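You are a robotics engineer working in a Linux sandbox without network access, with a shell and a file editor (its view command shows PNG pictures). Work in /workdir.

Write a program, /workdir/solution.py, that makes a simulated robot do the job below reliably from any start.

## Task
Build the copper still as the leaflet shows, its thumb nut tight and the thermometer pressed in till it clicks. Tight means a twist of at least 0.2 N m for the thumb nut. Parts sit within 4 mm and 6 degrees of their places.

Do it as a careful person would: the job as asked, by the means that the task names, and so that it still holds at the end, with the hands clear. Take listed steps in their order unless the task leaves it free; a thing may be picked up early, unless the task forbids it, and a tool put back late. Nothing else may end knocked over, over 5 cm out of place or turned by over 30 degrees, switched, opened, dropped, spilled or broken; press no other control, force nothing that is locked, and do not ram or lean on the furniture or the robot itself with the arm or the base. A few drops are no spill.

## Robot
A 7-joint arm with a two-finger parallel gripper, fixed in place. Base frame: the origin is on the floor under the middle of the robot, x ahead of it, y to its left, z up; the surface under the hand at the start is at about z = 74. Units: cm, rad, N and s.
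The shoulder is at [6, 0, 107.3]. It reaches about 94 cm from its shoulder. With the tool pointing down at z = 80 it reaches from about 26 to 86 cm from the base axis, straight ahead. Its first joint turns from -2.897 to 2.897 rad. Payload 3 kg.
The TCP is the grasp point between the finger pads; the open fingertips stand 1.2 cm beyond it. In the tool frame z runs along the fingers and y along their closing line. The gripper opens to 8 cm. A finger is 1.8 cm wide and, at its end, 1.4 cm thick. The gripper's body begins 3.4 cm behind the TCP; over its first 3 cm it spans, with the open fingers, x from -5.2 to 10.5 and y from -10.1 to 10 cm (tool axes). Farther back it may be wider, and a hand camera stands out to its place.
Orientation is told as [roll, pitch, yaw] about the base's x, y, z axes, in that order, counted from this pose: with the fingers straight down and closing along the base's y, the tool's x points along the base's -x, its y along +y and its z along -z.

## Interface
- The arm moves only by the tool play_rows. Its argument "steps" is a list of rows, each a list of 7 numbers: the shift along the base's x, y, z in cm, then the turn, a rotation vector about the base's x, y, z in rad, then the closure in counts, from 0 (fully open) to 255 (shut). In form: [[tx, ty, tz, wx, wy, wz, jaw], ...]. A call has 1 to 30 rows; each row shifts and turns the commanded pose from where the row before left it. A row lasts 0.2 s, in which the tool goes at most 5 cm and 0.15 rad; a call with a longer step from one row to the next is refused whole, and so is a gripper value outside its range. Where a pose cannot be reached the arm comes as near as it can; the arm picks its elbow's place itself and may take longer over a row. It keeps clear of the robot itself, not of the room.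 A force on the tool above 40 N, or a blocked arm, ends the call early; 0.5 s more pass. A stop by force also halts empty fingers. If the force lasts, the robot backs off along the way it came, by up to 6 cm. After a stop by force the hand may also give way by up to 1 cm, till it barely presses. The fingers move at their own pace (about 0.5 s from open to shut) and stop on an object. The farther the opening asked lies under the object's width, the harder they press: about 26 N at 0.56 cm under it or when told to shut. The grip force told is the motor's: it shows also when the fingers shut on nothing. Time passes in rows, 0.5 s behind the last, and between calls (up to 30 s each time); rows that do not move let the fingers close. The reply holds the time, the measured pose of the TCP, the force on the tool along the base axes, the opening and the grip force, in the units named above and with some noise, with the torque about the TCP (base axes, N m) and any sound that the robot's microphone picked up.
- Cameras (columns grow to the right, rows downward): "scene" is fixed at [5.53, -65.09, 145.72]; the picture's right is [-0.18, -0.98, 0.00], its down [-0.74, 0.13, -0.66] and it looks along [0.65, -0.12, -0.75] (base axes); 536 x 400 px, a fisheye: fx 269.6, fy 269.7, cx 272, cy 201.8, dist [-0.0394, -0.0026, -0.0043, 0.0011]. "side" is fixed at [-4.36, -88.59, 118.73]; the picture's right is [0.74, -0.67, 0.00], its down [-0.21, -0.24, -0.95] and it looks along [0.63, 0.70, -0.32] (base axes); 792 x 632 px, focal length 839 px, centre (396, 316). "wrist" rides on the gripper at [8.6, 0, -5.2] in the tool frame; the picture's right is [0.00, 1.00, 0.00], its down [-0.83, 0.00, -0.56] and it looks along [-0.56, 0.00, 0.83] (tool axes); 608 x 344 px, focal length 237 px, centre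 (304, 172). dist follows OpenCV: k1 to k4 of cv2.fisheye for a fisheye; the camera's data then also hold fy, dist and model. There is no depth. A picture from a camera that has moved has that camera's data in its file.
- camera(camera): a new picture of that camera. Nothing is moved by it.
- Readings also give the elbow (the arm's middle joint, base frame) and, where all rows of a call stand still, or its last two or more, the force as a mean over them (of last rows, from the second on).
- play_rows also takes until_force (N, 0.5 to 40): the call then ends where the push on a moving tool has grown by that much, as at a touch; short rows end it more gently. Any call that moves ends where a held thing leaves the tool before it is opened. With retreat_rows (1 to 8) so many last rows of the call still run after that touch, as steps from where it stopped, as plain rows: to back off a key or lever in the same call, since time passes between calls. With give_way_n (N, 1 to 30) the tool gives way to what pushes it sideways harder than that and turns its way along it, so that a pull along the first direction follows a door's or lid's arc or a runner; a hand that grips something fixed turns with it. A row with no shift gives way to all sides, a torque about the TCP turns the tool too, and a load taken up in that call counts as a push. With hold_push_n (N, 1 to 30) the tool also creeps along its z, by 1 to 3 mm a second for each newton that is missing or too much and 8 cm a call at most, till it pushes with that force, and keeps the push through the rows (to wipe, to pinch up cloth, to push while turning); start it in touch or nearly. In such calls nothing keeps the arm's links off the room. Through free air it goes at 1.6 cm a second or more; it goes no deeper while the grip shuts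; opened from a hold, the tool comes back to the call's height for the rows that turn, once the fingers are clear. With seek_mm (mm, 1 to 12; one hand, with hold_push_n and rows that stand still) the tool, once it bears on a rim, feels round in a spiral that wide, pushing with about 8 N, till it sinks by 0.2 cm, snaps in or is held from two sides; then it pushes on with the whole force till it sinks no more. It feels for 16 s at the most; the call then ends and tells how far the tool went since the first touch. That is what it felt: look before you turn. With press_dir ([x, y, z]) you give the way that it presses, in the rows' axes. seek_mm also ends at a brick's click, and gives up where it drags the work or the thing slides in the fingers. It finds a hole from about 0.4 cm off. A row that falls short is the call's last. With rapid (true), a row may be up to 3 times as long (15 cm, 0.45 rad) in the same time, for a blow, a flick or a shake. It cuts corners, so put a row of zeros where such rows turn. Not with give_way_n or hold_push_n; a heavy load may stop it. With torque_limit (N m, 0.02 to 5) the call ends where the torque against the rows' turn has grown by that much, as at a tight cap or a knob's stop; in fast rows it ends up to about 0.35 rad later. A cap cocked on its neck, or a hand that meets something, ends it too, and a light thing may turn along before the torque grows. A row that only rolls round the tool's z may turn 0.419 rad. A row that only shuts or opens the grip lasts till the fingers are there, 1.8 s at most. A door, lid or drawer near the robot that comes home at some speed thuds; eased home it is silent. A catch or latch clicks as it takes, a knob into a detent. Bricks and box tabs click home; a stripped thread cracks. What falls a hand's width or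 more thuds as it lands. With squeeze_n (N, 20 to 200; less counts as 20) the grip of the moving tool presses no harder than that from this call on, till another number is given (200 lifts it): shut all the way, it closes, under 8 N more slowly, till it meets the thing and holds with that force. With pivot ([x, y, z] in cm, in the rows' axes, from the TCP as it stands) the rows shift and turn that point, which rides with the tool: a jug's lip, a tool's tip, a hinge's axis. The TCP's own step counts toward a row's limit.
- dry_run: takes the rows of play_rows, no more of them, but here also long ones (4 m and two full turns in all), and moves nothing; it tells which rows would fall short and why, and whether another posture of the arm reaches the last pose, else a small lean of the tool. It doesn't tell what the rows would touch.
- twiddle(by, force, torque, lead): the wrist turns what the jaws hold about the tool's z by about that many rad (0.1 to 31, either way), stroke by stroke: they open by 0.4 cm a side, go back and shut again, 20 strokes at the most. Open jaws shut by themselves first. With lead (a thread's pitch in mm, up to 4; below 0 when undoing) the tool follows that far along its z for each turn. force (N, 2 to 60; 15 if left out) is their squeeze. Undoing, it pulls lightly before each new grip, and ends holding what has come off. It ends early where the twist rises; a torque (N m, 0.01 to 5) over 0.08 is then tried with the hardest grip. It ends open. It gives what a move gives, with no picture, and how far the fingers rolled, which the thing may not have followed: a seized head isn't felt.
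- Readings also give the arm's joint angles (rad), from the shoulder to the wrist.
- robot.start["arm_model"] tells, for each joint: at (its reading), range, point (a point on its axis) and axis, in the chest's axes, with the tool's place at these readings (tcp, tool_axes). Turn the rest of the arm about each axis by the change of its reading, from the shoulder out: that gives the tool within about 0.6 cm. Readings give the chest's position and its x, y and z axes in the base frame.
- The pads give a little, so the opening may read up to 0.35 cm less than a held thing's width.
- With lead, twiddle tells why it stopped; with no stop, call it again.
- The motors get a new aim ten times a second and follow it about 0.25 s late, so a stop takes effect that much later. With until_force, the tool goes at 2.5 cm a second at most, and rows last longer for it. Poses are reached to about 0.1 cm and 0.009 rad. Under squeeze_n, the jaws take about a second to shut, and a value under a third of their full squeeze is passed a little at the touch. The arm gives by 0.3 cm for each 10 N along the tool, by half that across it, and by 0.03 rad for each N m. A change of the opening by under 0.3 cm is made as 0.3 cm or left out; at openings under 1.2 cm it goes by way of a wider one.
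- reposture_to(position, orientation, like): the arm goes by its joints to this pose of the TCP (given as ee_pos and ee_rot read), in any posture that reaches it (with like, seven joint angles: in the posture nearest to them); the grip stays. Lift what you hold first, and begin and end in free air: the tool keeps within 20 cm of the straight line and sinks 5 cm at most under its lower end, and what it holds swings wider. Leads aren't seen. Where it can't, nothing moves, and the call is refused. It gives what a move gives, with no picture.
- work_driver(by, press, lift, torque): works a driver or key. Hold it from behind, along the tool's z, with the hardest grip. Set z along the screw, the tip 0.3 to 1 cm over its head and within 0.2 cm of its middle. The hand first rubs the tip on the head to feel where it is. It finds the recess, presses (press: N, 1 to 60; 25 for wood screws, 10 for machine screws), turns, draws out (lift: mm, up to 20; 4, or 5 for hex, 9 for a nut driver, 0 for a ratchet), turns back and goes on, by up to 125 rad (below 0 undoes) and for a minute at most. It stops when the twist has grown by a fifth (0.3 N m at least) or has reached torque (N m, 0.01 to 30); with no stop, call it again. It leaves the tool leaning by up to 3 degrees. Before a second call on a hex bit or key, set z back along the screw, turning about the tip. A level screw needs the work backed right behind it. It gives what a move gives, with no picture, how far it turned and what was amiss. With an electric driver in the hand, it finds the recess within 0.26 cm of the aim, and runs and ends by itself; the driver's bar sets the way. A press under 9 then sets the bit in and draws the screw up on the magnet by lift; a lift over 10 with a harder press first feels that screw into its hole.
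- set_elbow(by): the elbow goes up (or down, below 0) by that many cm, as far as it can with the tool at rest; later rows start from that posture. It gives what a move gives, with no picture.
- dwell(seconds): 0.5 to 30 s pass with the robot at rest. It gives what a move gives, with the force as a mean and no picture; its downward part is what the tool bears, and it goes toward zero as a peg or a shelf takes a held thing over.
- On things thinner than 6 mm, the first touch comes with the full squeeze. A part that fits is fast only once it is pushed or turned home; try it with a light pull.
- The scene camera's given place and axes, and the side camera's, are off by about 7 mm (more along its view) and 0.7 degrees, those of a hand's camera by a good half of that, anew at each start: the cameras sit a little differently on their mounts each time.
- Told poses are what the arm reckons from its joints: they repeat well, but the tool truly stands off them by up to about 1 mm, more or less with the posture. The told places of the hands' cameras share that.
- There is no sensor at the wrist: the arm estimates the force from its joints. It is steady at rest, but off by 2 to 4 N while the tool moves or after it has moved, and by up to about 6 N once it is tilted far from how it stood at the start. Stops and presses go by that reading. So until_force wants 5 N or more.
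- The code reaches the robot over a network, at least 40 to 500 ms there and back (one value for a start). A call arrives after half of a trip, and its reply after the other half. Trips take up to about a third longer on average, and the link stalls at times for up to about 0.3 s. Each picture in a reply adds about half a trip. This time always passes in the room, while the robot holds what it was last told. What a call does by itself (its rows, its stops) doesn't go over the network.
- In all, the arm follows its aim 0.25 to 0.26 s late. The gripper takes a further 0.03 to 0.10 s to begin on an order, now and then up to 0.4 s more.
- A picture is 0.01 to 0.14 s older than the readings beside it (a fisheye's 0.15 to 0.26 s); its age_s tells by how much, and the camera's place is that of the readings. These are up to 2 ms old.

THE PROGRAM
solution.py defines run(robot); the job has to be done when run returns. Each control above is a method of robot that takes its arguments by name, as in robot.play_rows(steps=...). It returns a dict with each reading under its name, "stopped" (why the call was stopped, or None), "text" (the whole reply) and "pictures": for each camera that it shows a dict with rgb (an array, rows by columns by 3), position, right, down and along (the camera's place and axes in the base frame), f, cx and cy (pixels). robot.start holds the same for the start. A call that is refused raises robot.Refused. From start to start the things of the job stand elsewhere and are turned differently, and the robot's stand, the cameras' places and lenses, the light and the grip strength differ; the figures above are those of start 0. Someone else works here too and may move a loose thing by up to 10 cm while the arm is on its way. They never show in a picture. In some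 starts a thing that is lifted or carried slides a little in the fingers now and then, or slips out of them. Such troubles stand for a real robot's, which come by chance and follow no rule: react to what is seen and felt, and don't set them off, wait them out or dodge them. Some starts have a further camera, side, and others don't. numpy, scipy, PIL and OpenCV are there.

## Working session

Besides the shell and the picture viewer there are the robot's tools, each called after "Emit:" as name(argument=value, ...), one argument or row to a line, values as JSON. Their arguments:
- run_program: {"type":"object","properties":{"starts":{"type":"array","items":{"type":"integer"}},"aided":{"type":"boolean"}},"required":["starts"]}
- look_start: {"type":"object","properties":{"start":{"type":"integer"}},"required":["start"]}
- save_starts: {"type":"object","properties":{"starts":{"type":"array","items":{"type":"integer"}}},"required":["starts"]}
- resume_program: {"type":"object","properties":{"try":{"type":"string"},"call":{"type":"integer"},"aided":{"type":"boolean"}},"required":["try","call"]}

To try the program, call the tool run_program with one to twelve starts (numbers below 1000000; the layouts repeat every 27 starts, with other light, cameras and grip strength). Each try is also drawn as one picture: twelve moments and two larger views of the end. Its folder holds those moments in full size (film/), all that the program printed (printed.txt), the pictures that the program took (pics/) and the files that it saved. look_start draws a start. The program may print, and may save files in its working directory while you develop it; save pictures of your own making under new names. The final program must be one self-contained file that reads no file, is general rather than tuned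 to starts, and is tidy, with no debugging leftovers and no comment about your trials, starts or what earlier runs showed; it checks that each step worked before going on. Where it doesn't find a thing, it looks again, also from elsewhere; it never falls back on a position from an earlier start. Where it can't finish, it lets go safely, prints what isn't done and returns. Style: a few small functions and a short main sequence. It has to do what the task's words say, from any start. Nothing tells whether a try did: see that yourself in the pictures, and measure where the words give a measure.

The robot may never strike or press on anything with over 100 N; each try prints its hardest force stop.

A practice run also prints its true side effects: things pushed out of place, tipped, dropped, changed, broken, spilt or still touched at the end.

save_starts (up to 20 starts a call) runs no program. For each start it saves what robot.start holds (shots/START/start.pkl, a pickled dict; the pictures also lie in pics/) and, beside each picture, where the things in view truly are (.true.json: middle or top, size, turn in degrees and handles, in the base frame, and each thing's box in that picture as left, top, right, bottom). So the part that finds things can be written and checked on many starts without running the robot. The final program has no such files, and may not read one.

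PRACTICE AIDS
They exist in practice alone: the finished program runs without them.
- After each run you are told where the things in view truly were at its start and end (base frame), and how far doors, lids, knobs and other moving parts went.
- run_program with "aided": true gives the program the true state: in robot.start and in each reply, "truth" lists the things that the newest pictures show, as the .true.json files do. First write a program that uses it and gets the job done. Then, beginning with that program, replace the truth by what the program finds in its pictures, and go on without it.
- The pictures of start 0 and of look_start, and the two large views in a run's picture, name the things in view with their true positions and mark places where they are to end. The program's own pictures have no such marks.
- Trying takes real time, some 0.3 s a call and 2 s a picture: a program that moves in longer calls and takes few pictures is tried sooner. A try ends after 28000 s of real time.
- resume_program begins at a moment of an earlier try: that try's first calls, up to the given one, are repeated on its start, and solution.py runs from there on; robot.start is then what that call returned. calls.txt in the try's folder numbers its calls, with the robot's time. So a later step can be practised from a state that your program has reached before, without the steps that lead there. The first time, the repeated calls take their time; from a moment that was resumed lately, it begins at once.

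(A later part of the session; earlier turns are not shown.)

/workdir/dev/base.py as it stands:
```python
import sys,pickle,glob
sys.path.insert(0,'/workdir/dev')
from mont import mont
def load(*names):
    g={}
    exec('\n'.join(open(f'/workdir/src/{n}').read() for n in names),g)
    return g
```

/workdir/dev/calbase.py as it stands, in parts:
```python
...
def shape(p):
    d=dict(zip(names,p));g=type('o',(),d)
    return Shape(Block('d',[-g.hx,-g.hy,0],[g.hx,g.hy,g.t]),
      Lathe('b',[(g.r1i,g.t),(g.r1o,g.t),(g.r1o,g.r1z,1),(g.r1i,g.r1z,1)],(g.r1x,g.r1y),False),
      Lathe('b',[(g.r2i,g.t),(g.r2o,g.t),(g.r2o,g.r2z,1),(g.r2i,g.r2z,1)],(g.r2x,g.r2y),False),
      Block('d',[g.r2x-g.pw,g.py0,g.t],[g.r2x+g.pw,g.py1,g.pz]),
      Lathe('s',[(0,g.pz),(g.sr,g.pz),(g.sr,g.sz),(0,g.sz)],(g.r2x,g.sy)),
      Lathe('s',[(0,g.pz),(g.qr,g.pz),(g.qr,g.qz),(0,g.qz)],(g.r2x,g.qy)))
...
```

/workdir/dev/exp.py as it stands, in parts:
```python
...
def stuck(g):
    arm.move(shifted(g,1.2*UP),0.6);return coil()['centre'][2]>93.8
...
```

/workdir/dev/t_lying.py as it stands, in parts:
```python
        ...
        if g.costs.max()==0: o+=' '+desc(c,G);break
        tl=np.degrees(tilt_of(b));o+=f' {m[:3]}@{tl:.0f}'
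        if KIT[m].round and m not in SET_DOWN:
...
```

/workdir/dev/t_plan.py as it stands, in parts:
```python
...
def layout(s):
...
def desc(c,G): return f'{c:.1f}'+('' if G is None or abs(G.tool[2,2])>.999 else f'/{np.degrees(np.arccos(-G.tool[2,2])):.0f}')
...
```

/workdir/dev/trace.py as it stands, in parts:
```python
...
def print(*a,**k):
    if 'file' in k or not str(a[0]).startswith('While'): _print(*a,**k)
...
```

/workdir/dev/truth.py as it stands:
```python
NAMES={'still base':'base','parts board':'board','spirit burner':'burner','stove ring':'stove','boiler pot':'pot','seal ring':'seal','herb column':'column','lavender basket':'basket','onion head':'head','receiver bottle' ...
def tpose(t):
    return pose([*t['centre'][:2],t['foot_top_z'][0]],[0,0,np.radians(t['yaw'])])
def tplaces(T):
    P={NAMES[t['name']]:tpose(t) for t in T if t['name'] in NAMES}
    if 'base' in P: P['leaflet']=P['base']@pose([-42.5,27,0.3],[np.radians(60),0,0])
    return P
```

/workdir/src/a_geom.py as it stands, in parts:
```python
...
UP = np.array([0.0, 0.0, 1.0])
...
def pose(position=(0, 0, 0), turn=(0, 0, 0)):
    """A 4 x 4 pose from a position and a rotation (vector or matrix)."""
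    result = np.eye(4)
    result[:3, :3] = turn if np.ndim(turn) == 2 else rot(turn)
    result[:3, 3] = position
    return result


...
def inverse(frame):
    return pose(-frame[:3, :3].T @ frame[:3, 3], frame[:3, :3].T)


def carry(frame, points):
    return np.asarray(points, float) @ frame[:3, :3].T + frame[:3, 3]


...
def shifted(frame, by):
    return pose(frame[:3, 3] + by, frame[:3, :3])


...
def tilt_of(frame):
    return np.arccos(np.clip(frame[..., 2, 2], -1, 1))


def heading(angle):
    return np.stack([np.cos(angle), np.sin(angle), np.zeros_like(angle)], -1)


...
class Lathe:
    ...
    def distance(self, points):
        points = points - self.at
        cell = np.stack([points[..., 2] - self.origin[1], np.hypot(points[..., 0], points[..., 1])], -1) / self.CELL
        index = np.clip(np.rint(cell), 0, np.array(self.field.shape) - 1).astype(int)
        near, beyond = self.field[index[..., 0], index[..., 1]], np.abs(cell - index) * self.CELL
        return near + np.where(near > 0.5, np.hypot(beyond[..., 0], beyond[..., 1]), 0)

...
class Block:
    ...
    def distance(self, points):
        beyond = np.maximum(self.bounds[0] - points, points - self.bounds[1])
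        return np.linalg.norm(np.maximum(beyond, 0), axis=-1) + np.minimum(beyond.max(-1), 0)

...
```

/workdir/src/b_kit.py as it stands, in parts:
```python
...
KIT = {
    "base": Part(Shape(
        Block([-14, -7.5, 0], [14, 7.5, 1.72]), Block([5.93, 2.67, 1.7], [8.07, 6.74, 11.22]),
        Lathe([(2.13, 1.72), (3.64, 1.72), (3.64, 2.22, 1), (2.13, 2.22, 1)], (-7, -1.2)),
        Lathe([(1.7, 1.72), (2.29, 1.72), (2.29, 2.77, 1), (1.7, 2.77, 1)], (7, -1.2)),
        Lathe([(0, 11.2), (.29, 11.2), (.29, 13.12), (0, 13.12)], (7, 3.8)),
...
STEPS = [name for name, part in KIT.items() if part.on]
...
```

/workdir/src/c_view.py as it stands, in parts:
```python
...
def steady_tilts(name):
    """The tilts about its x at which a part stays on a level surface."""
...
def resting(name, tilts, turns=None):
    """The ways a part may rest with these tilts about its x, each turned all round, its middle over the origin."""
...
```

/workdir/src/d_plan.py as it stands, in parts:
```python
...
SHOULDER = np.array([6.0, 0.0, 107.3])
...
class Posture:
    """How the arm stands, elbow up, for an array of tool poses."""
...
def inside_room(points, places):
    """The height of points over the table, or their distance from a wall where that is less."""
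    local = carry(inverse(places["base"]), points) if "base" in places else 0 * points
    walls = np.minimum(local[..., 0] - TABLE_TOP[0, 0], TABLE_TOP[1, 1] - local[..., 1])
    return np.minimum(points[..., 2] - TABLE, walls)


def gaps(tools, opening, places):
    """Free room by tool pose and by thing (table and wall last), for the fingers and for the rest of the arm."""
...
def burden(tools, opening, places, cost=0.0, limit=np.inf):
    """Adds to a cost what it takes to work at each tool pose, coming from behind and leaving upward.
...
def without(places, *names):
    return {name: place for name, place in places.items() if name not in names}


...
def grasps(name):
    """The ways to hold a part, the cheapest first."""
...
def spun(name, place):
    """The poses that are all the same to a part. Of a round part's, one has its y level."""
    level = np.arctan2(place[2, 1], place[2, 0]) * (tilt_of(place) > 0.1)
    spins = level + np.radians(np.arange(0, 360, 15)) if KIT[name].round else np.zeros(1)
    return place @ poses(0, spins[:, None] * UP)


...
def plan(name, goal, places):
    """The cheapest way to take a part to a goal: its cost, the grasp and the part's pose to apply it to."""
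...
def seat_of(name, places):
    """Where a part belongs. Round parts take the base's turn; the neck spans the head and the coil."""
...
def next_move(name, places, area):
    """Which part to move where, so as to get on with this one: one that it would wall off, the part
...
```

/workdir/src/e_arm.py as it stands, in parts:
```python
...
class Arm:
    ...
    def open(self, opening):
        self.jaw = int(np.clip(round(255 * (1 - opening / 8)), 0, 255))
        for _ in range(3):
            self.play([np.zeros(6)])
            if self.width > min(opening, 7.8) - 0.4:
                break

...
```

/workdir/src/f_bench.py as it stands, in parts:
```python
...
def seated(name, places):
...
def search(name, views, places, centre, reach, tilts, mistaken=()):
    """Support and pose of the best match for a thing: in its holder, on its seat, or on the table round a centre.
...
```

```bash
cd /workdir && export OMP_NUM_THREADS=1 OPENBLAS_NUM_THREADS=1 && cat > dev/t_moves.py <<'E'
import pickle,glob,numpy as np
np.set_printoptions(precision=1,suppress=True)
seen=set()
for f in sorted(glob.glob('runs/0[0-3]*_start*/log.pkl')):
    try: L=pickle.load(open(f,'rb'))
    except Exception: continue
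    if not isinstance(L,list) or not L or not isinstance(L[0],dict) or 'truth' not in L[0]: continue
    first={};held=set()
    for l in L:
        if l.get('load'): held.add(l['load'][0])
        for n,t in l['truth'].items():
            c=np.array(t['centre'])
            if n not in first: first[n]=c
            elif n not in held and np.linalg.norm(c-first[n])>3 and abs(c[2]-first[n][2])<0.3:
                key=(f.split('start')[1],n)
                if key not in seen:
                    seen.add(key);S=np.array([6,0,107.3])
                    print(f[5:-8],n,first[n][:2],(c-first[n])[:2],'reach %.0f -> %.0f'%(np.linalg.norm(first[n]-S),np.linalg.norm(c-S)))
                first[n]=c
E
python dev/t_moves.py; python - <<'E'
import sys; sys.path.insert(0,'/workdir/dev')
from t_plan import *
S=SHOULDER
for s in range(27):
    P=layout(s)
    d={n:np.linalg.norm(carry(P[n],KIT[n].grips[0][:3])-S) for n in STEPS if n in P}
    print(s,{n:round(v) for n,v in d.items() if v>86},end='; ')
E
```

```text
017_start1 burner [63.3 41. ] [6.5 3.6] reach 77 -> 84
017_start13 burner [59.7 23.3] [ 8.8 -2.6] reach 67 -> 73
017_start7 pot [76.  22.9] [5.2 5.3] reach 79 -> 86
022_start3 seal [50.  16.8] [ 3.  -4.8] reach 57 -> 58
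022_start5 column [54.3 18.4] [6.4 5.9] reach 60 -> 67
024_start108 nut [ 54.  -32.6] [5.9 5.7] reach 67 -> 68
024_start117 basket [54.7 44.6] [-5.6 -1.1] reach 73 -> 68
024_start132 column [44.6 14.6] [-8.4  1.2] reach 51 -> 46
025_start132 seal [41.6 32.3] [-2.2  5.2] reach 58 -> 60
025_start132 neck [ 54.6 -35.1] [-10.8  27.6] reach 67 -> 49
025_start137 burner [62.7 31.6] [-4.4  7.9] reach 72 -> 73
025_start140 stove [63.1  7.7] [-8.4 -2.5] reach 65 -> 58
025_start153 seal [52.  33.7] [ 9.  -0.9] reach 66 -> 72
025_start155 stove [55.6 21.9] [-3.4 -4.4] reach 62 -> 58
025_start157 burner [43.5 -2.5] [-7.   5.4] reach 49 -> 44
025_start158 pot [79.7 -9.1] [-5.5  2.1] reach 80 -> 75
025_start161 seal [68.8 13.1] [-5.2  7.2] reach 72 -> 69
031_start162 column [67.3 23.7] [ 5.8 -0.2] reach 72 -> 77
031_start162 neck [ 80.5 -27.8] [-3.9  5. ] reach 85 -> 80
031_start163 head [84.7 38.3] [-5.2 -3.4] reach 92 -> 87
031_start165 column [72.9 13.8] [-5.3 -6.6] reach 75 -> 69
031_start172 basket [65.3 34.3] [1.3 8.7] reach 75 -> 80
031_start176 seal [40.9 30.9] [ 3.8 -3.5] reach 57 -> 58
031_start176 column [57.3 52.1] [-0.8 -7.5] reach 79 -> 74
031_start179 burner [68.9 -7.2] [ 3.1 -0.7] reach 71 -> 74
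031_start179 stove [78.9 -7.5] [-5.   0.5] reach 79 -> 75
0 {'coil': 91, 'neck': 88}; 1 {'stove': 91, 'head': 91, 'neck': 86}; 2 {}; 3 {}; 4 {}; 5 {'bracket': 90, 'neck': 93}; 6 {}; 7 {'basket': 89, 'jacket': 90}; 8 {}; 9 {'seal': 89}; 10 {'nut': 90}; 11 {'neck': 88}; 12 {'pot': 88, 'neck': 90}; 13 {}; 14 {}; 15 {}; 16 {}; 17 {'bracket': 90, 'neck': 90}; 18 {'burner': 92, 'column': 90}; 19 {}; 20 {'head': 88}; 21 {}; 22 {}; 23 {}; 24 {'burner': 90}; 25 {}; 26 {}; 
```

```bash
cd /workdir && export OMP_NUM_THREADS=1 OPENBLAS_NUM_THREADS=1 && cat > dev/t_stuck.py <<'E'
from logs import *
def top(P,name,size=500,ext=45):
    im=np.full((size,size,3),255,np.uint8);c=P[name][:3,3];k=size/ext
    for n,F in sorted(P.items(),key=lambda e:e[1][2,3]):
        cl=carry(F,KIT[n].shape.cloud)
        for p in cl[np.argsort(cl[:,2])]:
            h=np.clip((p[2]-74)/16,0,1)
            col=(0,0,255) if n==name else (int(200*(1-h)),int(200*(1-h)),int(60*(1-h)))
            cv2.circle(im,(int(size/2-(p[1]-c[1])*k),int(size/2-(p[0]-c[0])*k)),2,col,-1)
    return im
CASES={'031_start166':'bottle','031_start169':'jacket','031_start177':'thermometer','031_start186':'bottle'}
if __name__=='__main__':
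    ims=[];S={}
    for r,n in CASES.items():
        L=pickle.load(open(f'runs/{r}/log.pkl','rb'));P=L[-1]['places']
        area=Delaunay([p[:2,3] for p in [l for l in L if l['call']>50][0]['places'].values()])
        S[r]=(n,P,area)
        print(r,n,n in P and (P[n][:3,3],np.degrees(tilt_of(P[n])),carry(inverse(P['base']),carry(P[n],KIT[n].shape.middle))),[m for m in STEPS if seated(m,P)])
        if n in P: ims.append(top(P,n))
    pickle.dump(S,open('dev/stuck.pkl','wb'))
    cv2.imwrite('pics/stuck.png',np.hstack(ims))
E
python dev/t_stuck.py; grep -n "SAB drop\|TROUBLE" runs/031_start186/trace.txt | cut -c1-140 | head -20
```

```text
031_start166 bottle (array([ 60.39, -16.7 ,  75.8 ]), np.float64(92.67516390442542), array([16.16,  7.85,  1.62])) ['burner', 'stove', 'pot', 'seal', 'column', 'basket', 'head']
031_start169 jacket (array([ 56.81, -28.61,  76.81]), np.float64(89.0053731384197), array([20.16,  0.11,  2.92])) ['burner', 'stove', 'pot', 'seal', 'column', 'basket', 'head', 'bottle', 'bracket', 'nut']
031_start177 thermometer (array([ 57.83, -17.56,  77.  ]), np.float64(180.0), array([17.67,  6.32,  1.5 ])) ['burner', 'stove', 'pot', 'seal', 'column', 'basket', 'head', 'bottle', 'bracket', 'nut', 'jacket', 'coil', 'neck']
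031_start186 bottle (array([89.61, 34.11, 78.42]), np.float64(119.77938951092054), array([-29.15,  31.42,   2.45])) ['burner', 'stove', 'pot', 'seal', 'column', 'basket', 'head']
53: 144  222s  41c SAB drop stove 11 12 [58.49, 15.24, 89.6] 0.0
54: 144  222s  41c TROUBLE dropped
105: 392  546s  61c TROUBLE stopped in row 3: the held thing left the tool; the commanded pose is now the measured one
125: 479  692s  76c SAB drop bracket 19 19 [66.98, -2.12, 93.58] 0.0
126: 479  692s  76c TROUBLE dropped
186: 623 1008s 127c TROUBLE the bottle cannot be reached
189: 637 1040s 134c TROUBLE the bottle cannot be reached
193: 651 1071s 142c TROUBLE the bottle cannot be reached
197: 666 1103s 150c TROUBLE the bottle cannot be reached
200: 678 1129s 158c TROUBLE the bottle cannot be reached
204: 692 1157s 165c TROUBLE the bottle cannot be reached
207: 704 1183s 173c TROUBLE the bottle cannot be reached
211: 719 1214s 181c TROUBLE the bottle cannot be reached
```

View /workdir/pics/stuck.png

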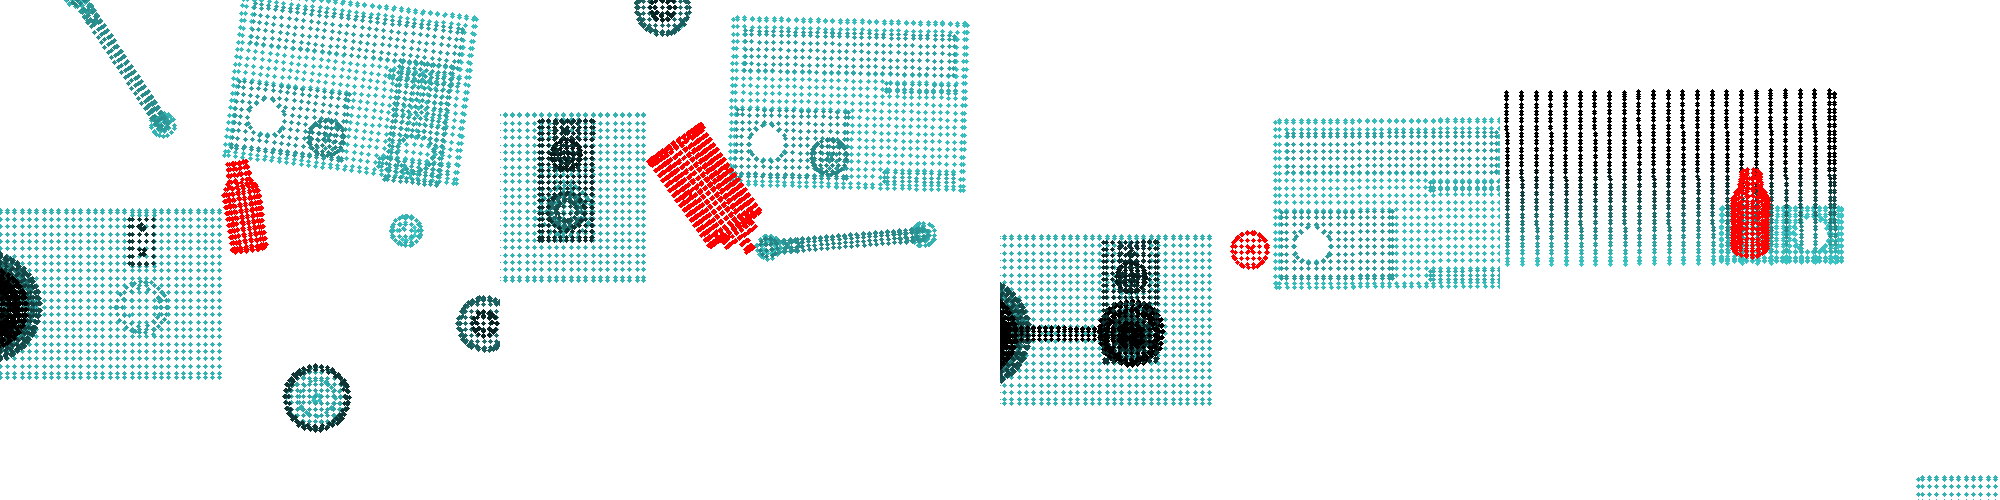

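```bash
cd /workdir && export OMP_NUM_THREADS=1 OPENBLAS_NUM_THREADS=1 && cat > dev/t_stuck2.py <<'E'
from t_plan import *
S=pickle.load(open('dev/stuck.pkl','rb'))
for r,(n,P,area) in list(S.items())[:3]:
    starts=spun(n,P[n]);O=without(P,n);res=[]
    for g in grasps(n):
        t=starts@g.tool;ok=Posture(t).reachable&(np.pi-tilt_of(t)<1.2)
        for k in np.flatnonzero(ok):
            room=np.min([gaps(pose(u*UP)@t[k:k+1]@pose(-b*UP),g.opening,O)[0] for u,b in ((0,0),(0,4),(4,0),(0,8),(9,0))],0)
            res.append((np.sum(room<[.03,.3]),-room.clip(None,1).sum(),round(np.degrees(np.pi-tilt_of(t[k]))),g.tool[:3,3].round(1),[(m,q.round(1).tolist()) for m,q in zip([*O,'table'],room) if q.min()<.5]))
    print(r,n,len(res))
    for x in sorted(res,key=lambda x:x[:2])[:6]: print('  ',x[0],*x[2:])
E
python dev/t_stuck2.py
```

```text
031_start166 bottle 602
   1 20 [-0.5  0.   7.5] [('table', [-0.1, 2.0])]
   1 11 [-1.   0.   6.6] [('base', [1.9, 0.0])]
   1 3 [-1.  0.  7.] [('base', [2.1, 0.0]), ('board', [0.4, 4.0])]
   1 20 [-1.   0.   7.6] [('board', [0.0, 1.9]), ('table', [0.3, 2.5])]
   1 19 [-1.   0.   6.6] [('base', [1.1, 0.0]), ('table', [0.4, 2.6])]
   1 19 [1.  0.  6.6] [('base', [1.1, 0.0]), ('table', [0.4, 2.6])]
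031_start169 jacket 267
   1 15 [-1.   0.   7.8] [('board', [0.0, 1.2])]
   1 15 [1.  0.  7.1] [('board', [0.0, 3.2])]
   1 15 [-1.   0.   7.1] [('board', [0.0, 3.2])]
   1 17 [-1.   0.   8.1] [('board', [0.0, 1.3]), ('bracket', [4.0, 0.5])]
   1 15 [-0.5  0.   7.8] [('board', [0.0, 0.7])]
   1 7 [-1.   0.   7.5] [('board', [0.0, 3.6]), ('bracket', [4.0, 0.3])]
031_start177 thermometer 398
   1 20 [0.  0.  0.9] [('bracket', [4.0, 0.3])]
   1 20 [0.  0.  0.9] [('board', [1.1, 0.0])]
   1 20 [0.  0.  0.9] [('board', [0.0, 1.1])]
   1 20 [0.  0.  0.9] [('board', [0.0, 1.1])]
   1 20 [0.  0.  0.9] [('board', [0.4, 1.1]), ('bracket', [4.0, 0.2])]
   1 28 [0.  0.  1.1] [('board', [0.7, 0.0]), ('table', [0.5, 3.4])]
```

```bash
cd /workdir && for r in 017 022 024 025 031; do grep -H "left the tool" runs/${r}_*/trace.txt | grep "\[ play" | sed -E 's/runs\/([0-9]+)_start([0-9]+)\/trace.txt: *([0-9]+).*row ([0-9]+).*(\[[-0-9., ]+\]).*/\1 \2 call \3 row \4 \5/' ; done | head -50; sed -n 120,190p runs/031_start186/trace.txt | cut -c1-170
```

```text
017 13 call 345 row 27 [46.45, 35.22, 79.25]
017 13 call 778 row 3 [66.02, 47.11, 84.12]
022 1 call 413 row 3 [71.71, -41.52, 84.76]
022 17 call 716 row 3 [44.14, -25.28, 89.29]
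022 23 call 515 row 3 [70.04, -36.33, 80.09]
022 23 call 970 row 20 [39.17, 27.24, 85.75]
022 3 call 589 row 3 [44.57, -32.34, 88.4]
022 5 call 307 row 13 [64.95, 1.32, 97.21]
024 117 call 65 row 8 [50.65, 11.79, 80.94]
024 117 call 714 row 3 [43.98, -25.44, 81.42]
024 132 call 650 row 9 [47.27, -19.14, 81.43]
025 117 call 229 row 3 [45.78, 52.39, 82.64]
025 117 call 312 row 6 [55.63, 32.99, 86.02]
025 117 call 675 row 4 [39.9, -31.94, 92.53]
025 132 call 702 row 18 [43.85, -4.49, 81.39]
025 153 call 313 row 3 [54.95, 44.18, 83.06]
031 169 call 643 row 3 [55.84, -28.05, 85.95]
031 170 call 313 row 3 [65.99, 0.86, 82.97]
031 170 call 842 row 8 [52.44, -28.78, 83.95]
031 172 call 62 row 3 [74.77, -1.96, 79.35]
031 186 call 392 row 3 [44.25, -9.97, 84.74]
 460  656s  69c search bottle 0.68 [60.34 -2.11 75.72] 0 err [ 0.04 -0.01 -0.03] tilt 0/0
 460  656s  72c MOVE bracket -> bracket seat
 467  670s  74c refine bracket 0.94 [-0.01  0.04  0.  ] err [ 0.17 -0.04  0.  ] tilt 0/0 yaw -94/-94.0
 471  676s  76c grasp bracket [-0.    3.93  1.46] lean 8 [-0.44 80.39 77.46  0.37  0.   -0.14] dq [ 0.09  0.01 -0.15 -0.    0.17  0.01 -0.08]
 478  683s  76c held bracket corr [-0.01  0.15 -0.11] err [ 0.17 -0.06 -0.01] tilt 0/0 yaw -94/-94.0 w 4.75
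 479  692s  76c SAB drop bracket 19 19 [66.98, -2.12, 93.58] 0.0
 479  692s  76c TROUBLE dropped
 479  692s  76c LOSE bracket recover
 482  696s  76c recovered
 492  712s  77c DOUBT bottle err [-1.36 -0.01 -0.25] tilt 0/24
 492  712s  77c refine bracket 0.33 [0.39 1.19 0.  ] err [ 12.05 -30.68  -9.1 ] tilt 0/50 yaw -90/-91.0
 492  712s  79c refine bracket 0.57 [0.   0.01 0.  ] err [ 5.73 -1.8  -6.24] tilt 94/50 yaw 90/-91.0
 492  712s  79c refine bracket 0.34 [-0.02 -0.13  0.  ] err [ 5.71 -1.9  -6.24] tilt 94/50 yaw -95/-91.0
 492  712s  79c search bracket 0.57 [68.64 -3.79 79.29] 94 err [ 5.73 -1.8  -6.24] tilt 94/50 yaw 90/-91.0
 503  741s  81c about bracket 0.30 3 [68.33 -4.3  79.59] err [ 5.43 -2.37 -5.94] tilt 94/50 yaw 80/-91.0 seat [ 5.19 -2.24 -5.71]
 503  741s  81c refine bracket 0.34 [0.45 0.69 0.  ] err [ 12.11 -31.18  -9.1 ] tilt 0/50 yaw -93/-91.0
 503  741s  82c refine bracket 0.28 [1.42 0.18 0.  ] err [ 7.94 -3.48 -6.1 ] tilt 90/50 yaw -21/-91.0
 503  741s  82c refine bracket 0.27 [1.56 0.53 0.  ] err [ 8.1  -3.14 -6.1 ] tilt 90/50 yaw 146/-91.0
 503  741s  82c search bracket 0.28 [71.38 -5.11 79.4 ] 90 err [ 7.94 -3.48 -6.1 ] tilt 90/50 yaw -21/-91.0
 503  741s  82c refine bracket 0.34 [0.45 0.69 0.  ] err [ 12.11 -31.18  -9.1 ] tilt 0/50 yaw -93/-91.0
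 503  741s  83c refine bracket 0.28 [1.42 0.18 0.  ] err [ 7.94 -3.48 -6.1 ] tilt 90/50 yaw -21/-91.0
 503  741s  83c refine bracket 0.27 [1.56 0.53 0.  ] err [ 8.1  -3.14 -6.1 ] tilt 90/50 yaw 146/-91.0
 503  741s  83c search bracket 0.28 [71.38 -5.11 79.4 ] 90 err [ 7.94 -3.48 -6.1 ] tilt 90/50 yaw -21/-91.0
 503  741s  83c refine bracket 0.33 [0.39 1.19 0.  ] err [ 12.05 -30.68  -9.1 ] tilt 0/50 yaw -90/-91.0
 503  741s  86c refine bracket 0.40 [ 0.06 -0.04  0.  ] err [-2.96 15.78 -9.38] tilt 0/50 yaw -3/-91.0
 503  741s  86c refine bracket 0.62 [ 1.45 -0.43  0.  ] err [-1.58 15.38 -9.38] tilt 0/50 yaw -171/-91.0
 503  741s  86c search bracket 0.62 [61.72 13.38 75.72] 0 err [-1.58 15.38 -9.38] tilt 0/50 yaw -171/-91.0
 513  771s  87c about bracket 0.46 3 [63.59 -2.42 85.67] err [ 0.18 -0.42  0.56] tilt 16/50 yaw -92/-91.0 seat [ 0.44 -0.36  0.37]
 513  771s  87c refine bracket 0.00 False 
 513  771s  88c refine bracket 0.53 [-0.16  0.06  0.  ] err [ 0.02 -0.35  0.56] tilt 16/50 yaw -96/-91.0
 513  771s  88c refine bracket 0.25 [ 0.04 -0.45  0.  ] err [ 0.22 -0.88  0.56] tilt 16/50 yaw 85/-91.0
 513  771s  88c search bracket 0.53 [63.43 -2.36 85.67] 16 err [ 0.02 -0.35  0.56] tilt 16/50 yaw -96/-91.0
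 513  771s  88c refine bracket 0.00 False 
 513  771s  89c refine bracket 0.53 [-0.16  0.06  0.  ] err [ 0.02 -0.35  0.56] tilt 16/50 yaw -96/-91.0
 513  771s  90c refine bracket 0.25 [ 0.04 -0.45  0.  ] err [ 0.22 -0.88  0.56] tilt 16/50 yaw 85/-91.0
 513  771s  90c search bracket 0.53 [63.43 -2.36 85.67] 16 err [ 0.02 -0.35  0.56] tilt 16/50 yaw -96/-91.0
 528  801s  90c straighten
 534  809s  91c refine bracket 0.27 [-0.09  0.03  0.  ] err [ 11.57 -31.84  -9.1 ] tilt 0/50 yaw -90/-91.0
 534  809s  96c refine bracket 0.58 [ 0.02 -0.41  0.  ] err [ 26.3   33.39 -11.1 ] tilt 0/50 yaw -178/-91.0
 534  809s  96c refine bracket 0.68 [ 0.78 -0.28  0.  ] err [ 27.06  33.52 -11.1 ] tilt 0/50 yaw -0/-91.0
 534  809s  96c search bracket 0.68 [90.36 31.52 74.  ] 0 err [ 27.06  33.52 -11.1 ] tilt 0/50 yaw -0/-91.0
 544  835s  97c about bracket 0.68 3 [90.96 31.31 73.7 ] err [ 27.72  33.31 -11.4 ] tilt 9/50 yaw -0/-91.0 seat [ 27.81  33.37 -11.6 ]
 544  835s  97c refine bracket 0.00 False 
 544  835s  98c refine bracket 0.52 [ 0.25 -0.02  0.  ] err [ 27.16  33.3  -11.1 ] tilt 0/50 yaw -4/-91.0
 544  835s  98c refine bracket 0.60 [ 0.91 -0.22  0.  ] err [ 27.82  33.1  -11.1 ] tilt 0/50 yaw 179/-91.0
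 544  835s  98c search bracket 0.60 [91.12 31.1  74.  ] 0 err [ 27.82  33.1  -11.1 ] tilt 0/50 yaw 179/-91.0
 554  856s  99c about bottle 0.37 3 [59.49 -2.73 77.52] err [-1.06 -0.01  1.25] tilt 19/24 seat [-0.91 -0.67  1.72]
 554  856s 100c search bottle 0.37 [59.49 -2.73 77.52] 19 err [-1.06 -0.01  1.25] tilt 19/24
 554  856s 100c search bottle 0.37 [59.49 -2.73 77.52] 19 err [-1.06 -0.01  1.25] tilt 19/24
 554  856s 100c LOSE bottle sightings
 565  881s 102c search bottle 0.40 [ 72.15 -15.65  76.39] 90 err [  9.66 -17.42  -3.61] tilt 90/24
 575  906s 103c about bottle 0.57 3 [60.11 -3.52 76.67] err [-0.87 -0.18  0.35] tilt 21/24 seat [-0.29 -1.46  0.87]
 575  906s 104c search bottle 0.57 [60.11 -3.52 76.67] 21 err [-0.87 -0.18  0.35] tilt 21/24
 575  906s 104c search bottle 0.57 [60.11 -3.52 76.67] 21 err [-0.87 -0.18  0.35] tilt 21/24
 575  906s 107c search bottle 0.44 [ 72.21 -18.07  79.53] 120 err [ 13.34 -17.88  -2.45] tilt 120/24
 585  933s 107c about bottle 0.37 3 [59.56 -0.74 76.45] err [-1.    0.2   0.05] tilt 24/24 seat [-0.83  1.32  0.65]
 585  933s 108c search bottle 0.37 [59.56 -0.74 76.45] 24 err [-1.    0.2   0.05] tilt 24/24
 585  933s 110c search bottle 0.41 [ 72.88 -22.15  82.09] 150 err [ 12.27 -18.4   -1.33] tilt 150/24
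 603  961s 112c search bottle 0.59 [76.48 -4.43 74.  ] 0 err [14.78 -2.33 -2.05] tilt 0/24
 613  981s 113c about bottle 0.37 3 [76.71 -5.61 73.94] err [14.47 -2.88 -2.2 ] tilt 12/24 seat [16.31 -3.55 -1.86]
 613  981s 114c search bottle 0.30 [61.69 -2.29 77.48] 17 err [-1.18 -0.19  1.25] tilt 17/24
 613  981s 114c search bottle 0.30 [61.69 -2.29 77.48] 17 err [-1.18 -0.19  1.25] tilt 17/24
 613  981s 119c search bottle 0.60 [88.87 34.08 78.73] 120 err [30.57 36.59 -3.25] tilt 120/24
 623 1008s 120c about bottle 0.76 3 [89.61 34.11 78.42] err [31.34 36.17 -3.55] tilt 120/24 seat [29.22 36.16  2.62]
 623 1008s 120c search bottle 0.00 False False 
 623 1008s 127c MOVE bottle -> None None
 623 1008s 127c TROUBLE the bottle cannot be reached
 637 1040s 127c recovered
 637 1040s 134c MOVE bottle -> None None
 637 1040s 134c TROUBLE the bottle cannot be reached
 642 1057s 134c straighten
```

```bash
cd /workdir && export OMP_NUM_THREADS=1 OPENBLAS_NUM_THREADS=1 && grep -n "left the tool\|SAB drop" runs/031_start169/trace.txt | cut -c1-130; cat > dev/t_mc.py <<'E'
from t_plan import *
def make(seed):
    rs=np.random.RandomState(seed)
    s=rs.choice([0,1,2,3,4,5,6,7,8,9,10,11,12,13,14,15,17,18,19,20,21,22,25,26])
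    P=layout(s);area=Delaunay([p[:2,3] for p in P.values()])
    n=STEPS[seed%14]
    for m in STEPS[:STEPS.index(n)]: P[m]=seat_of(m,P)
    a,b=P[n][:3,3],seat_of(n,P)[:3,3];O=without(P,n)
    tilts=steady_tilts(n);tilts=[t for t in tilts if not(n in('jacket','thermometer') and t==0)]
    def room(F):
        c=carry(F,KIT[n].shape.cloud);return min(inside_room(c+5*UP,P).min(),min(KIT[o].shape.distance(carry(inverse(G),c)).min() for o,G in O.items()))
    tilt=tilts[rs.randint(len(tilts))]
    while 1:
        c=a+(b-a)*(0 if rs.rand()<.5 else rs.rand())+rs.normal(0,5,3)
        F=pose([*c[:2],74],rs.uniform(0,6.3)*UP)@resting(n,[tilt])[0]
        if room(F)>0.1: break
    d=heading(np.array(rs.uniform(0,6.3)))
    for k in range(40):
        if room(shifted(F,0.2*d))<0.03: break
        F=shifted(F,0.2*d)
    P[n]=F
    return s,n,P,area,room(F)
def solve(n,P,area,extra=None):
    P=dict(P);o=''
    for k in range(7):
        m,g=next_move(n,P,area)
        if m is None and extra and extra(n,P): o+=' +';m,g=next_move(n,P,area)
        if m is None: return False,o+' STUCK',P
        c,G,a=plan(m,g,P);b=g.frames[burden(g.frames@G.tool,G.opening,without(P,m),g.costs).argmin()]
        if g.costs.max()==0 and np.linalg.norm(b[:3,3]-seat_of(m,P)[:3,3])<1 and (m!='neck' or b[:3,0]@seat_of(m,P)[:3,0]>0): return True,o+' '+desc(c,G),P
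        tl=np.degrees(tilt_of(b));o+=f' {m[:3]}@{tl:.0f}'
        if KIT[m].round and b[2,3]<90 and not (m=='jacket' and tl<5):
            st=[t for t in steady_tilts(m) if not(m in('jacket','thermometer') and t==0)]
            t=0 if tl<30 and 0 in st else min([t for t in st if t>0] or [0],key=lambda t:abs(t-np.radians(tl)))
            b=pose([*carry(b,KIT[m].shape.middle)[:2],74],(np.arctan2(b[1,2],b[0,2])+np.pi/2)*UP)@resting(m,[t])[0]
        P[m]=b
    return False,o+' LOOP',P
if __name__=='__main__':
    for seed in range(int(sys.argv[1]),int(sys.argv[2])):
        s,n,P,area,r=make(seed);t=time.time()
        ok,o,_=solve(n,P,area)
        print(seed,'OK' if ok else 'FAIL',f'L{s}',n,'%.0f'%np.degrees(tilt_of(P[n])),'room %.1f'%r,'reach %.0f'%np.linalg.norm(carry(P[n],KIT[n].shape.middle)-SHOULDER),o,round(time.time()-t),flush=True)
E
(timeout 560 python dev/t_mc.py 0 140 > /tmp/mc0.txt 2>&1 &  timeout 560 python dev/t_mc.py 140 280 > /tmp/mc1.txt 2>&1; wait); cat /tmp/mc0.txt /tmp/mc1.txt | wc -l; grep -h -v " OK " /tmp/mc0.txt /tmp/mc1.txt | cut -c1-130
```

```text
94: 371  522s  46c SAB drop bottle 0 18 [46.96, -28.3, 87.63] 0.0
135: 597 1027s  65c SAB drop jacket 16 20 [58.02, -14.56, 104.21] 0.0
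149: 643 1104s  75c   [ play_rows stopped in row 3: the held thing left the tool; the commanded pose is  None [55.84, -28.05, 85.9
150: 643 1105s  75c TROUBLE stopped in row 3: the held thing left the tool; the commanded pose is now the measured one
34
Traceback (most recent call last):
  File "/workdir/dev/t_mc.py", line 40, in <module>
    s,n,P,area,r=make(seed);t=time.time()
                 ~~~~^^^^^^
  File "/workdir/dev/t_mc.py", line 8, in make
    a,b=P[n][:3,3],seat_of(n,P)[:3,3];O=without(P,n)
                   ~~~~~~~^^^^^
  File "<string>", line 959, in seat_of
KeyError: 'base'
143 FAIL L14 seal 180 room 5.0 reach 52  STUCK 5
153 FAIL L0 thermometer 54 room 0.0 reach 70  STUCK 1
Traceback (most recent call last):
  File "/workdir/dev/t_mc.py", line 40, in <module>
    s,n,P,area,r=make(seed);t=time.time()
                 ~~~~^^^^^^
  File "/workdir/dev/t_mc.py", line 7, in make
    for m in STEPS[:STEPS.index(n)]: P[m]=seat_of(m,P)
                                          ~~~~~~~^^^^^
  File "<string>", line 959, in seat_of
KeyError: 'base'
```

```bash
cd /workdir && export OMP_NUM_THREADS=1 OPENBLAS_NUM_THREADS=1 && python - <<'E'
import pickle,glob
T={}
for f in sorted(glob.glob('runs/0[1-3]*_start*/log.pkl'),reverse=True):
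    s=int(f.split('start')[1].split('/')[0])%27
    if s in T: continue
    try: L=pickle.load(open(f,'rb'))
    except Exception: continue
    if not isinstance(L,list) or not L or not isinstance(L[0],dict) or 'places' not in L[0]: continue
    for l in L:
        if len(l['places'])==17 and not l['load'] and all(l['places'][n][2,3]<78 for n in ('pot','head','coil')) and abs(l['places']['burner'][2,3]-74)<.5: T[s]=l['places'];break
print(sorted(T));pickle.dump(T,open('dev/layouts.pkl','wb'))
E
python - <<'E'
s=open('/workdir/dev/t_mc.py').read()
s=s.replace("s=rs.choice([0,1,2,3,4,5,6,7,8,9,10,11,12,13,14,15,17,18,19,20,21,22,25,26])\n    P=layout(s)","s=rs.choice(sorted(LAY))\n    P=dict(LAY[s])").replace("def make(seed)","LAY=pickle.load(open('dev/layouts.pkl','rb'))\ndef make(seed)")
open('/workdir/dev/t_mc.py','w').write(s)
E
(timeout 560 python dev/t_mc.py 0 210 > /tmp/mc0.txt 2>&1 &  timeout 560 python dev/t_mc.py 210 420 > /tmp/mc1.txt 2>&1; wait); cat /tmp/mc0.txt /tmp/mc1.txt | wc -l; grep -h -v " OK " /tmp/mc0.txt /tmp/mc1.txt | cut -c1-130
```

```text
[0, 1, 2, 3, 4, 5, 6, 7, 8, 9, 10, 11, 12, 13, 14, 15, 16, 17, 18, 19, 20, 21, 22, 23, 24, 25, 26]
253
0 FAIL L12 burner 90 room 2.5 reach 70  bur@105 bur@36 bur@60 bur@60 bur@60 bur@60 bur@60 LOOP 36
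2 FAIL L8 pot 180 room 1.6 reach 74  STUCK 2
10 FAIL L9 jacket 180 room 5.0 reach 74  STUCK 1
12 FAIL L11 neck 94 room 0.1 reach 86  STUCK 3
13 FAIL L18 thermometer 54 room 0.1 reach 77  STUCK 1
17 FAIL L15 seal 180 room 5.0 reach 69  STUCK 5
24 FAIL L2 jacket 180 room 5.0 reach 56  STUCK 1
28 FAIL L1 burner 90 room 0.1 reach 76  bur@60 bur@36 bur@36 bur@36 bur@36 bur@36 bur@36 LOOP 35
31 FAIL L18 seal 180 room 5.0 reach 64  STUCK 5
34 FAIL L1 head 118 room 0.1 reach 98  STUCK 1
38 FAIL L1 jacket 180 room 5.0 reach 57  STUCK 1
40 FAIL L6 neck 94 room 4.9 reach 93  STUCK 3
41 FAIL L0 thermometer 54 room 0.1 reach 72  STUCK 1
44 FAIL L20 pot 180 room 0.1 reach 76  STUCK 2
48 FAIL L0 head 180 room 2.9 reach 72  STUCK 2
52 FAIL L21 jacket 88 room 5.0 reach 96  STUCK 1
55 FAIL L13 thermometer 180 room 5.0 reach 52  STUCK 1
57 FAIL L15 stove 180 room 0.2 reach 66  STUCK 4
61 FAIL L3 basket 114 room 4.5 reach 82  STUCK 10
72 FAIL L24 pot 180 room 1.9 reach 77  STUCK 2
76 FAIL L1 head 180 room 5.0 reach 76  STUCK 1
78 FAIL L5 bracket 0 room 5.0 reach 113  STUCK 9
84 FAIL L10 burner 90 room 0.1 reach 80  jac@0 bur@36 bur@60 bur@60 bur@60 bur@60 bur@60 LOOP 31
87 FAIL L6 seal 180 room 3.5 reach 64  STUCK 5
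90 FAIL L18 head 180 room 5.0 reach 85  STUCK 1
97 FAIL L26 thermometer 92 room 0.1 reach 65  STUCK 1
98 FAIL L26 burner 140 room 0.4 reach 65  bur@90 bur@36 bur@36 bur@36 bur@36 bur@36 bur@36 LOOP 36
101 FAIL L11 seal 180 room 5.0 reach 67  STUCK 5
108 FAIL L3 jacket 180 room 1.4 reach 54  STUCK 1
109 FAIL L6 coil 90 room 1.9 reach 88  STUCK 1
111 FAIL L20 thermometer 54 room 0.1 reach 69  STUCK 1
114 FAIL L10 pot 180 room 4.2 reach 83  STUCK 2
118 FAIL L0 head 180 room 4.6 reach 72  STUCK 2
120 FAIL L7 bracket 0 room 5.0 reach 101  STUCK 12
122 FAIL L15 jacket 88 room 3.2 reach 95  STUCK 1
125 FAIL L2 thermometer 180 room 0.2 reach 69  STUCK 1
128 FAIL L18 pot 180 room 3.6 reach 90  STUCK 2
132 FAIL L1 head 118 room 5.0 reach 95  STUCK 2
133 FAIL L1 bottle 0 room 5.0 reach 96  STUCK 7
211 FAIL L6 stove 180 room 5.0 reach 72  STUCK 5
216 FAIL L16 head 118 room 5.0 reach 52  STUCK 2
222 FAIL L6 neck 94 room 4.8 reach 93  STUCK 3
223 FAIL L17 thermometer 180 room 5.0 reach 75  STUCK 0
234 FAIL L8 jacket 180 room 2.2 reach 75  STUCK 1
236 FAIL L1 neck 94 room 0.0 reach 83  STUCK 5
237 FAIL L12 thermometer 180 room 0.2 reach 74  STUCK 1
238 FAIL L3 burner 140 room 1.9 reach 58  bur@90 bur@60 bur@36 bur@36 bur@36 bur@36 bur@36 LOOP 38
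244 FAIL L10 head 118 room 5.0 reach 83  STUCK 1
250 FAIL L14 neck 94 room 5.0 reach 77  STUCK 5
251 FAIL L25 thermometer 92 room 0.1 reach 52  STUCK 1
253 FAIL L11 stove 90 room 5.0 reach 88  STUCK 5
255 FAIL L19 seal 180 room 0.9 reach 55  STUCK 6
260 FAIL L10 bracket 90 room 0.1 reach 73  STUCK 12
265 FAIL L21 thermometer 180 room 0.1 reach 70  STUCK 1
272 FAIL L18 head 180 room 0.1 reach 77  STUCK 1
275 FAIL L23 nut 180 room 0.0 reach 66  jac@0 jac@0 jac@0 jac@0 jac@0 jac@0 jac@0 LOOP 27
278 FAIL L0 neck 94 room 5.0 reach 84  STUCK 5
279 FAIL L17 thermometer 180 room 1.0 reach 67  STUCK 1
280 FAIL L5 burner 90 room 5.0 reach 50  bur@36 bur@36 bur@36 bur@36 bur@36 bur@36 bur@36 LOOP 32
281 FAIL L20 stove 180 room 0.9 reach 61  STUCK 5
283 FAIL L15 seal 180 room 5.0 reach 53  STUCK 5
286 FAIL L13 head 180 room 5.0 reach 80  STUCK 1
290 FAIL L12 jacket 180 room 5.0 reach 80  STUCK 1
292 FAIL L12 neck 94 room 2.7 reach 99  STUCK 3
293 FAIL L6 thermometer 92 room 5.0 reach 90  STUCK 1
295 FAIL L0 stove 180 room 5.0 reach 56  STUCK 5
296 FAIL L20 pot 180 room 0.1 reach 67  STUCK 2
304 FAIL L10 jacket 180 room 5.0 reach 89  STUCK 1
306 FAIL L0 neck 94 room 5.0 reach 89  STUCK 4
307 FAIL L21 thermometer 92 room 0.1 reach 70  STUCK 1
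309 FAIL L1 stove 0 room 5.0 reach 101  STUCK 5
315 FAIL L9 bottle 90 room 0.1 reach 48  STUCK 18
319 FAIL L1 coil 90 room 0.1 reach 77  STUCK 5
320 FAIL L13 neck 94 room 0.2 reach 90  STUCK 4
321 FAIL L20 thermometer 180 room 5.0 reach 70  STUCK 1
322 FAIL L0 burner 90 room 5.0 reach 82  bur@36 bur@36 bur@36 bur@36 bur@36 bur@36 bur@36 LOOP 40
323 FAIL L24 stove 180 room 3.1 reach 78  STUCK 4
325 FAIL L23 seal 180 room 0.1 reach 64  STUCK 6
328 FAIL L20 head 118 room 4.2 reach 85  STUCK 3
```

```bash
cd /workdir && python - <<'E'
import glob,re,collections
R=collections.defaultdict(list)
for f in sorted(glob.glob('runs/0[1-3]*_start*/trace.txt')):
    L=open(f).read().split('\n')
    for i,l in enumerate(L):
        m=re.search(r'LOSE (\w+) recover',l)
        if not m: continue
        n=m.group(1);pre=' '.join(L[max(i-3,0):i])
        z=re.findall(r'\[[-0-9.]+, [-0-9.]+, ([0-9.]+)\]',pre)
        for k in L[i:i+60]:
            q=re.search(r'(about|search|refine) '+n+r' .*tilt \d+/(\d+)',k)
            if q: R[n].append(f"{q.group(2)}@{float(z[-1]):.0f}" if z else q.group(2));break
for n,v in R.items(): print(n,' '.join(v))
E
```

```text
burner 0@79 14@81 91@84 0@82 0@79 0@85 0@82 0@82 145@88 11@85
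head 0@84 121@94 121@108 0@88
bracket 3@85 50 0@80 0@87 0@83 50@94
coil 0@89 90@93 0@93 0@93
neck 0@2 0@86 93@81 93@81 0@2 0@81 0@88 93@84 76@92
jacket 0@88 0@91 92@104 89@86
basket 0@97 0@86 0@83 0@83
column 0@83 0@86 0@86 0@91 0@86 0@86
nut 0@87 0@82 0@82 48@93
thermometer 92@104 180@100 0@85
pot 0@87
bottle 91@90 0@88 0@90 0@85
stove 0@85 0@85 0@90
seal 0@82 0@84 0@82
```

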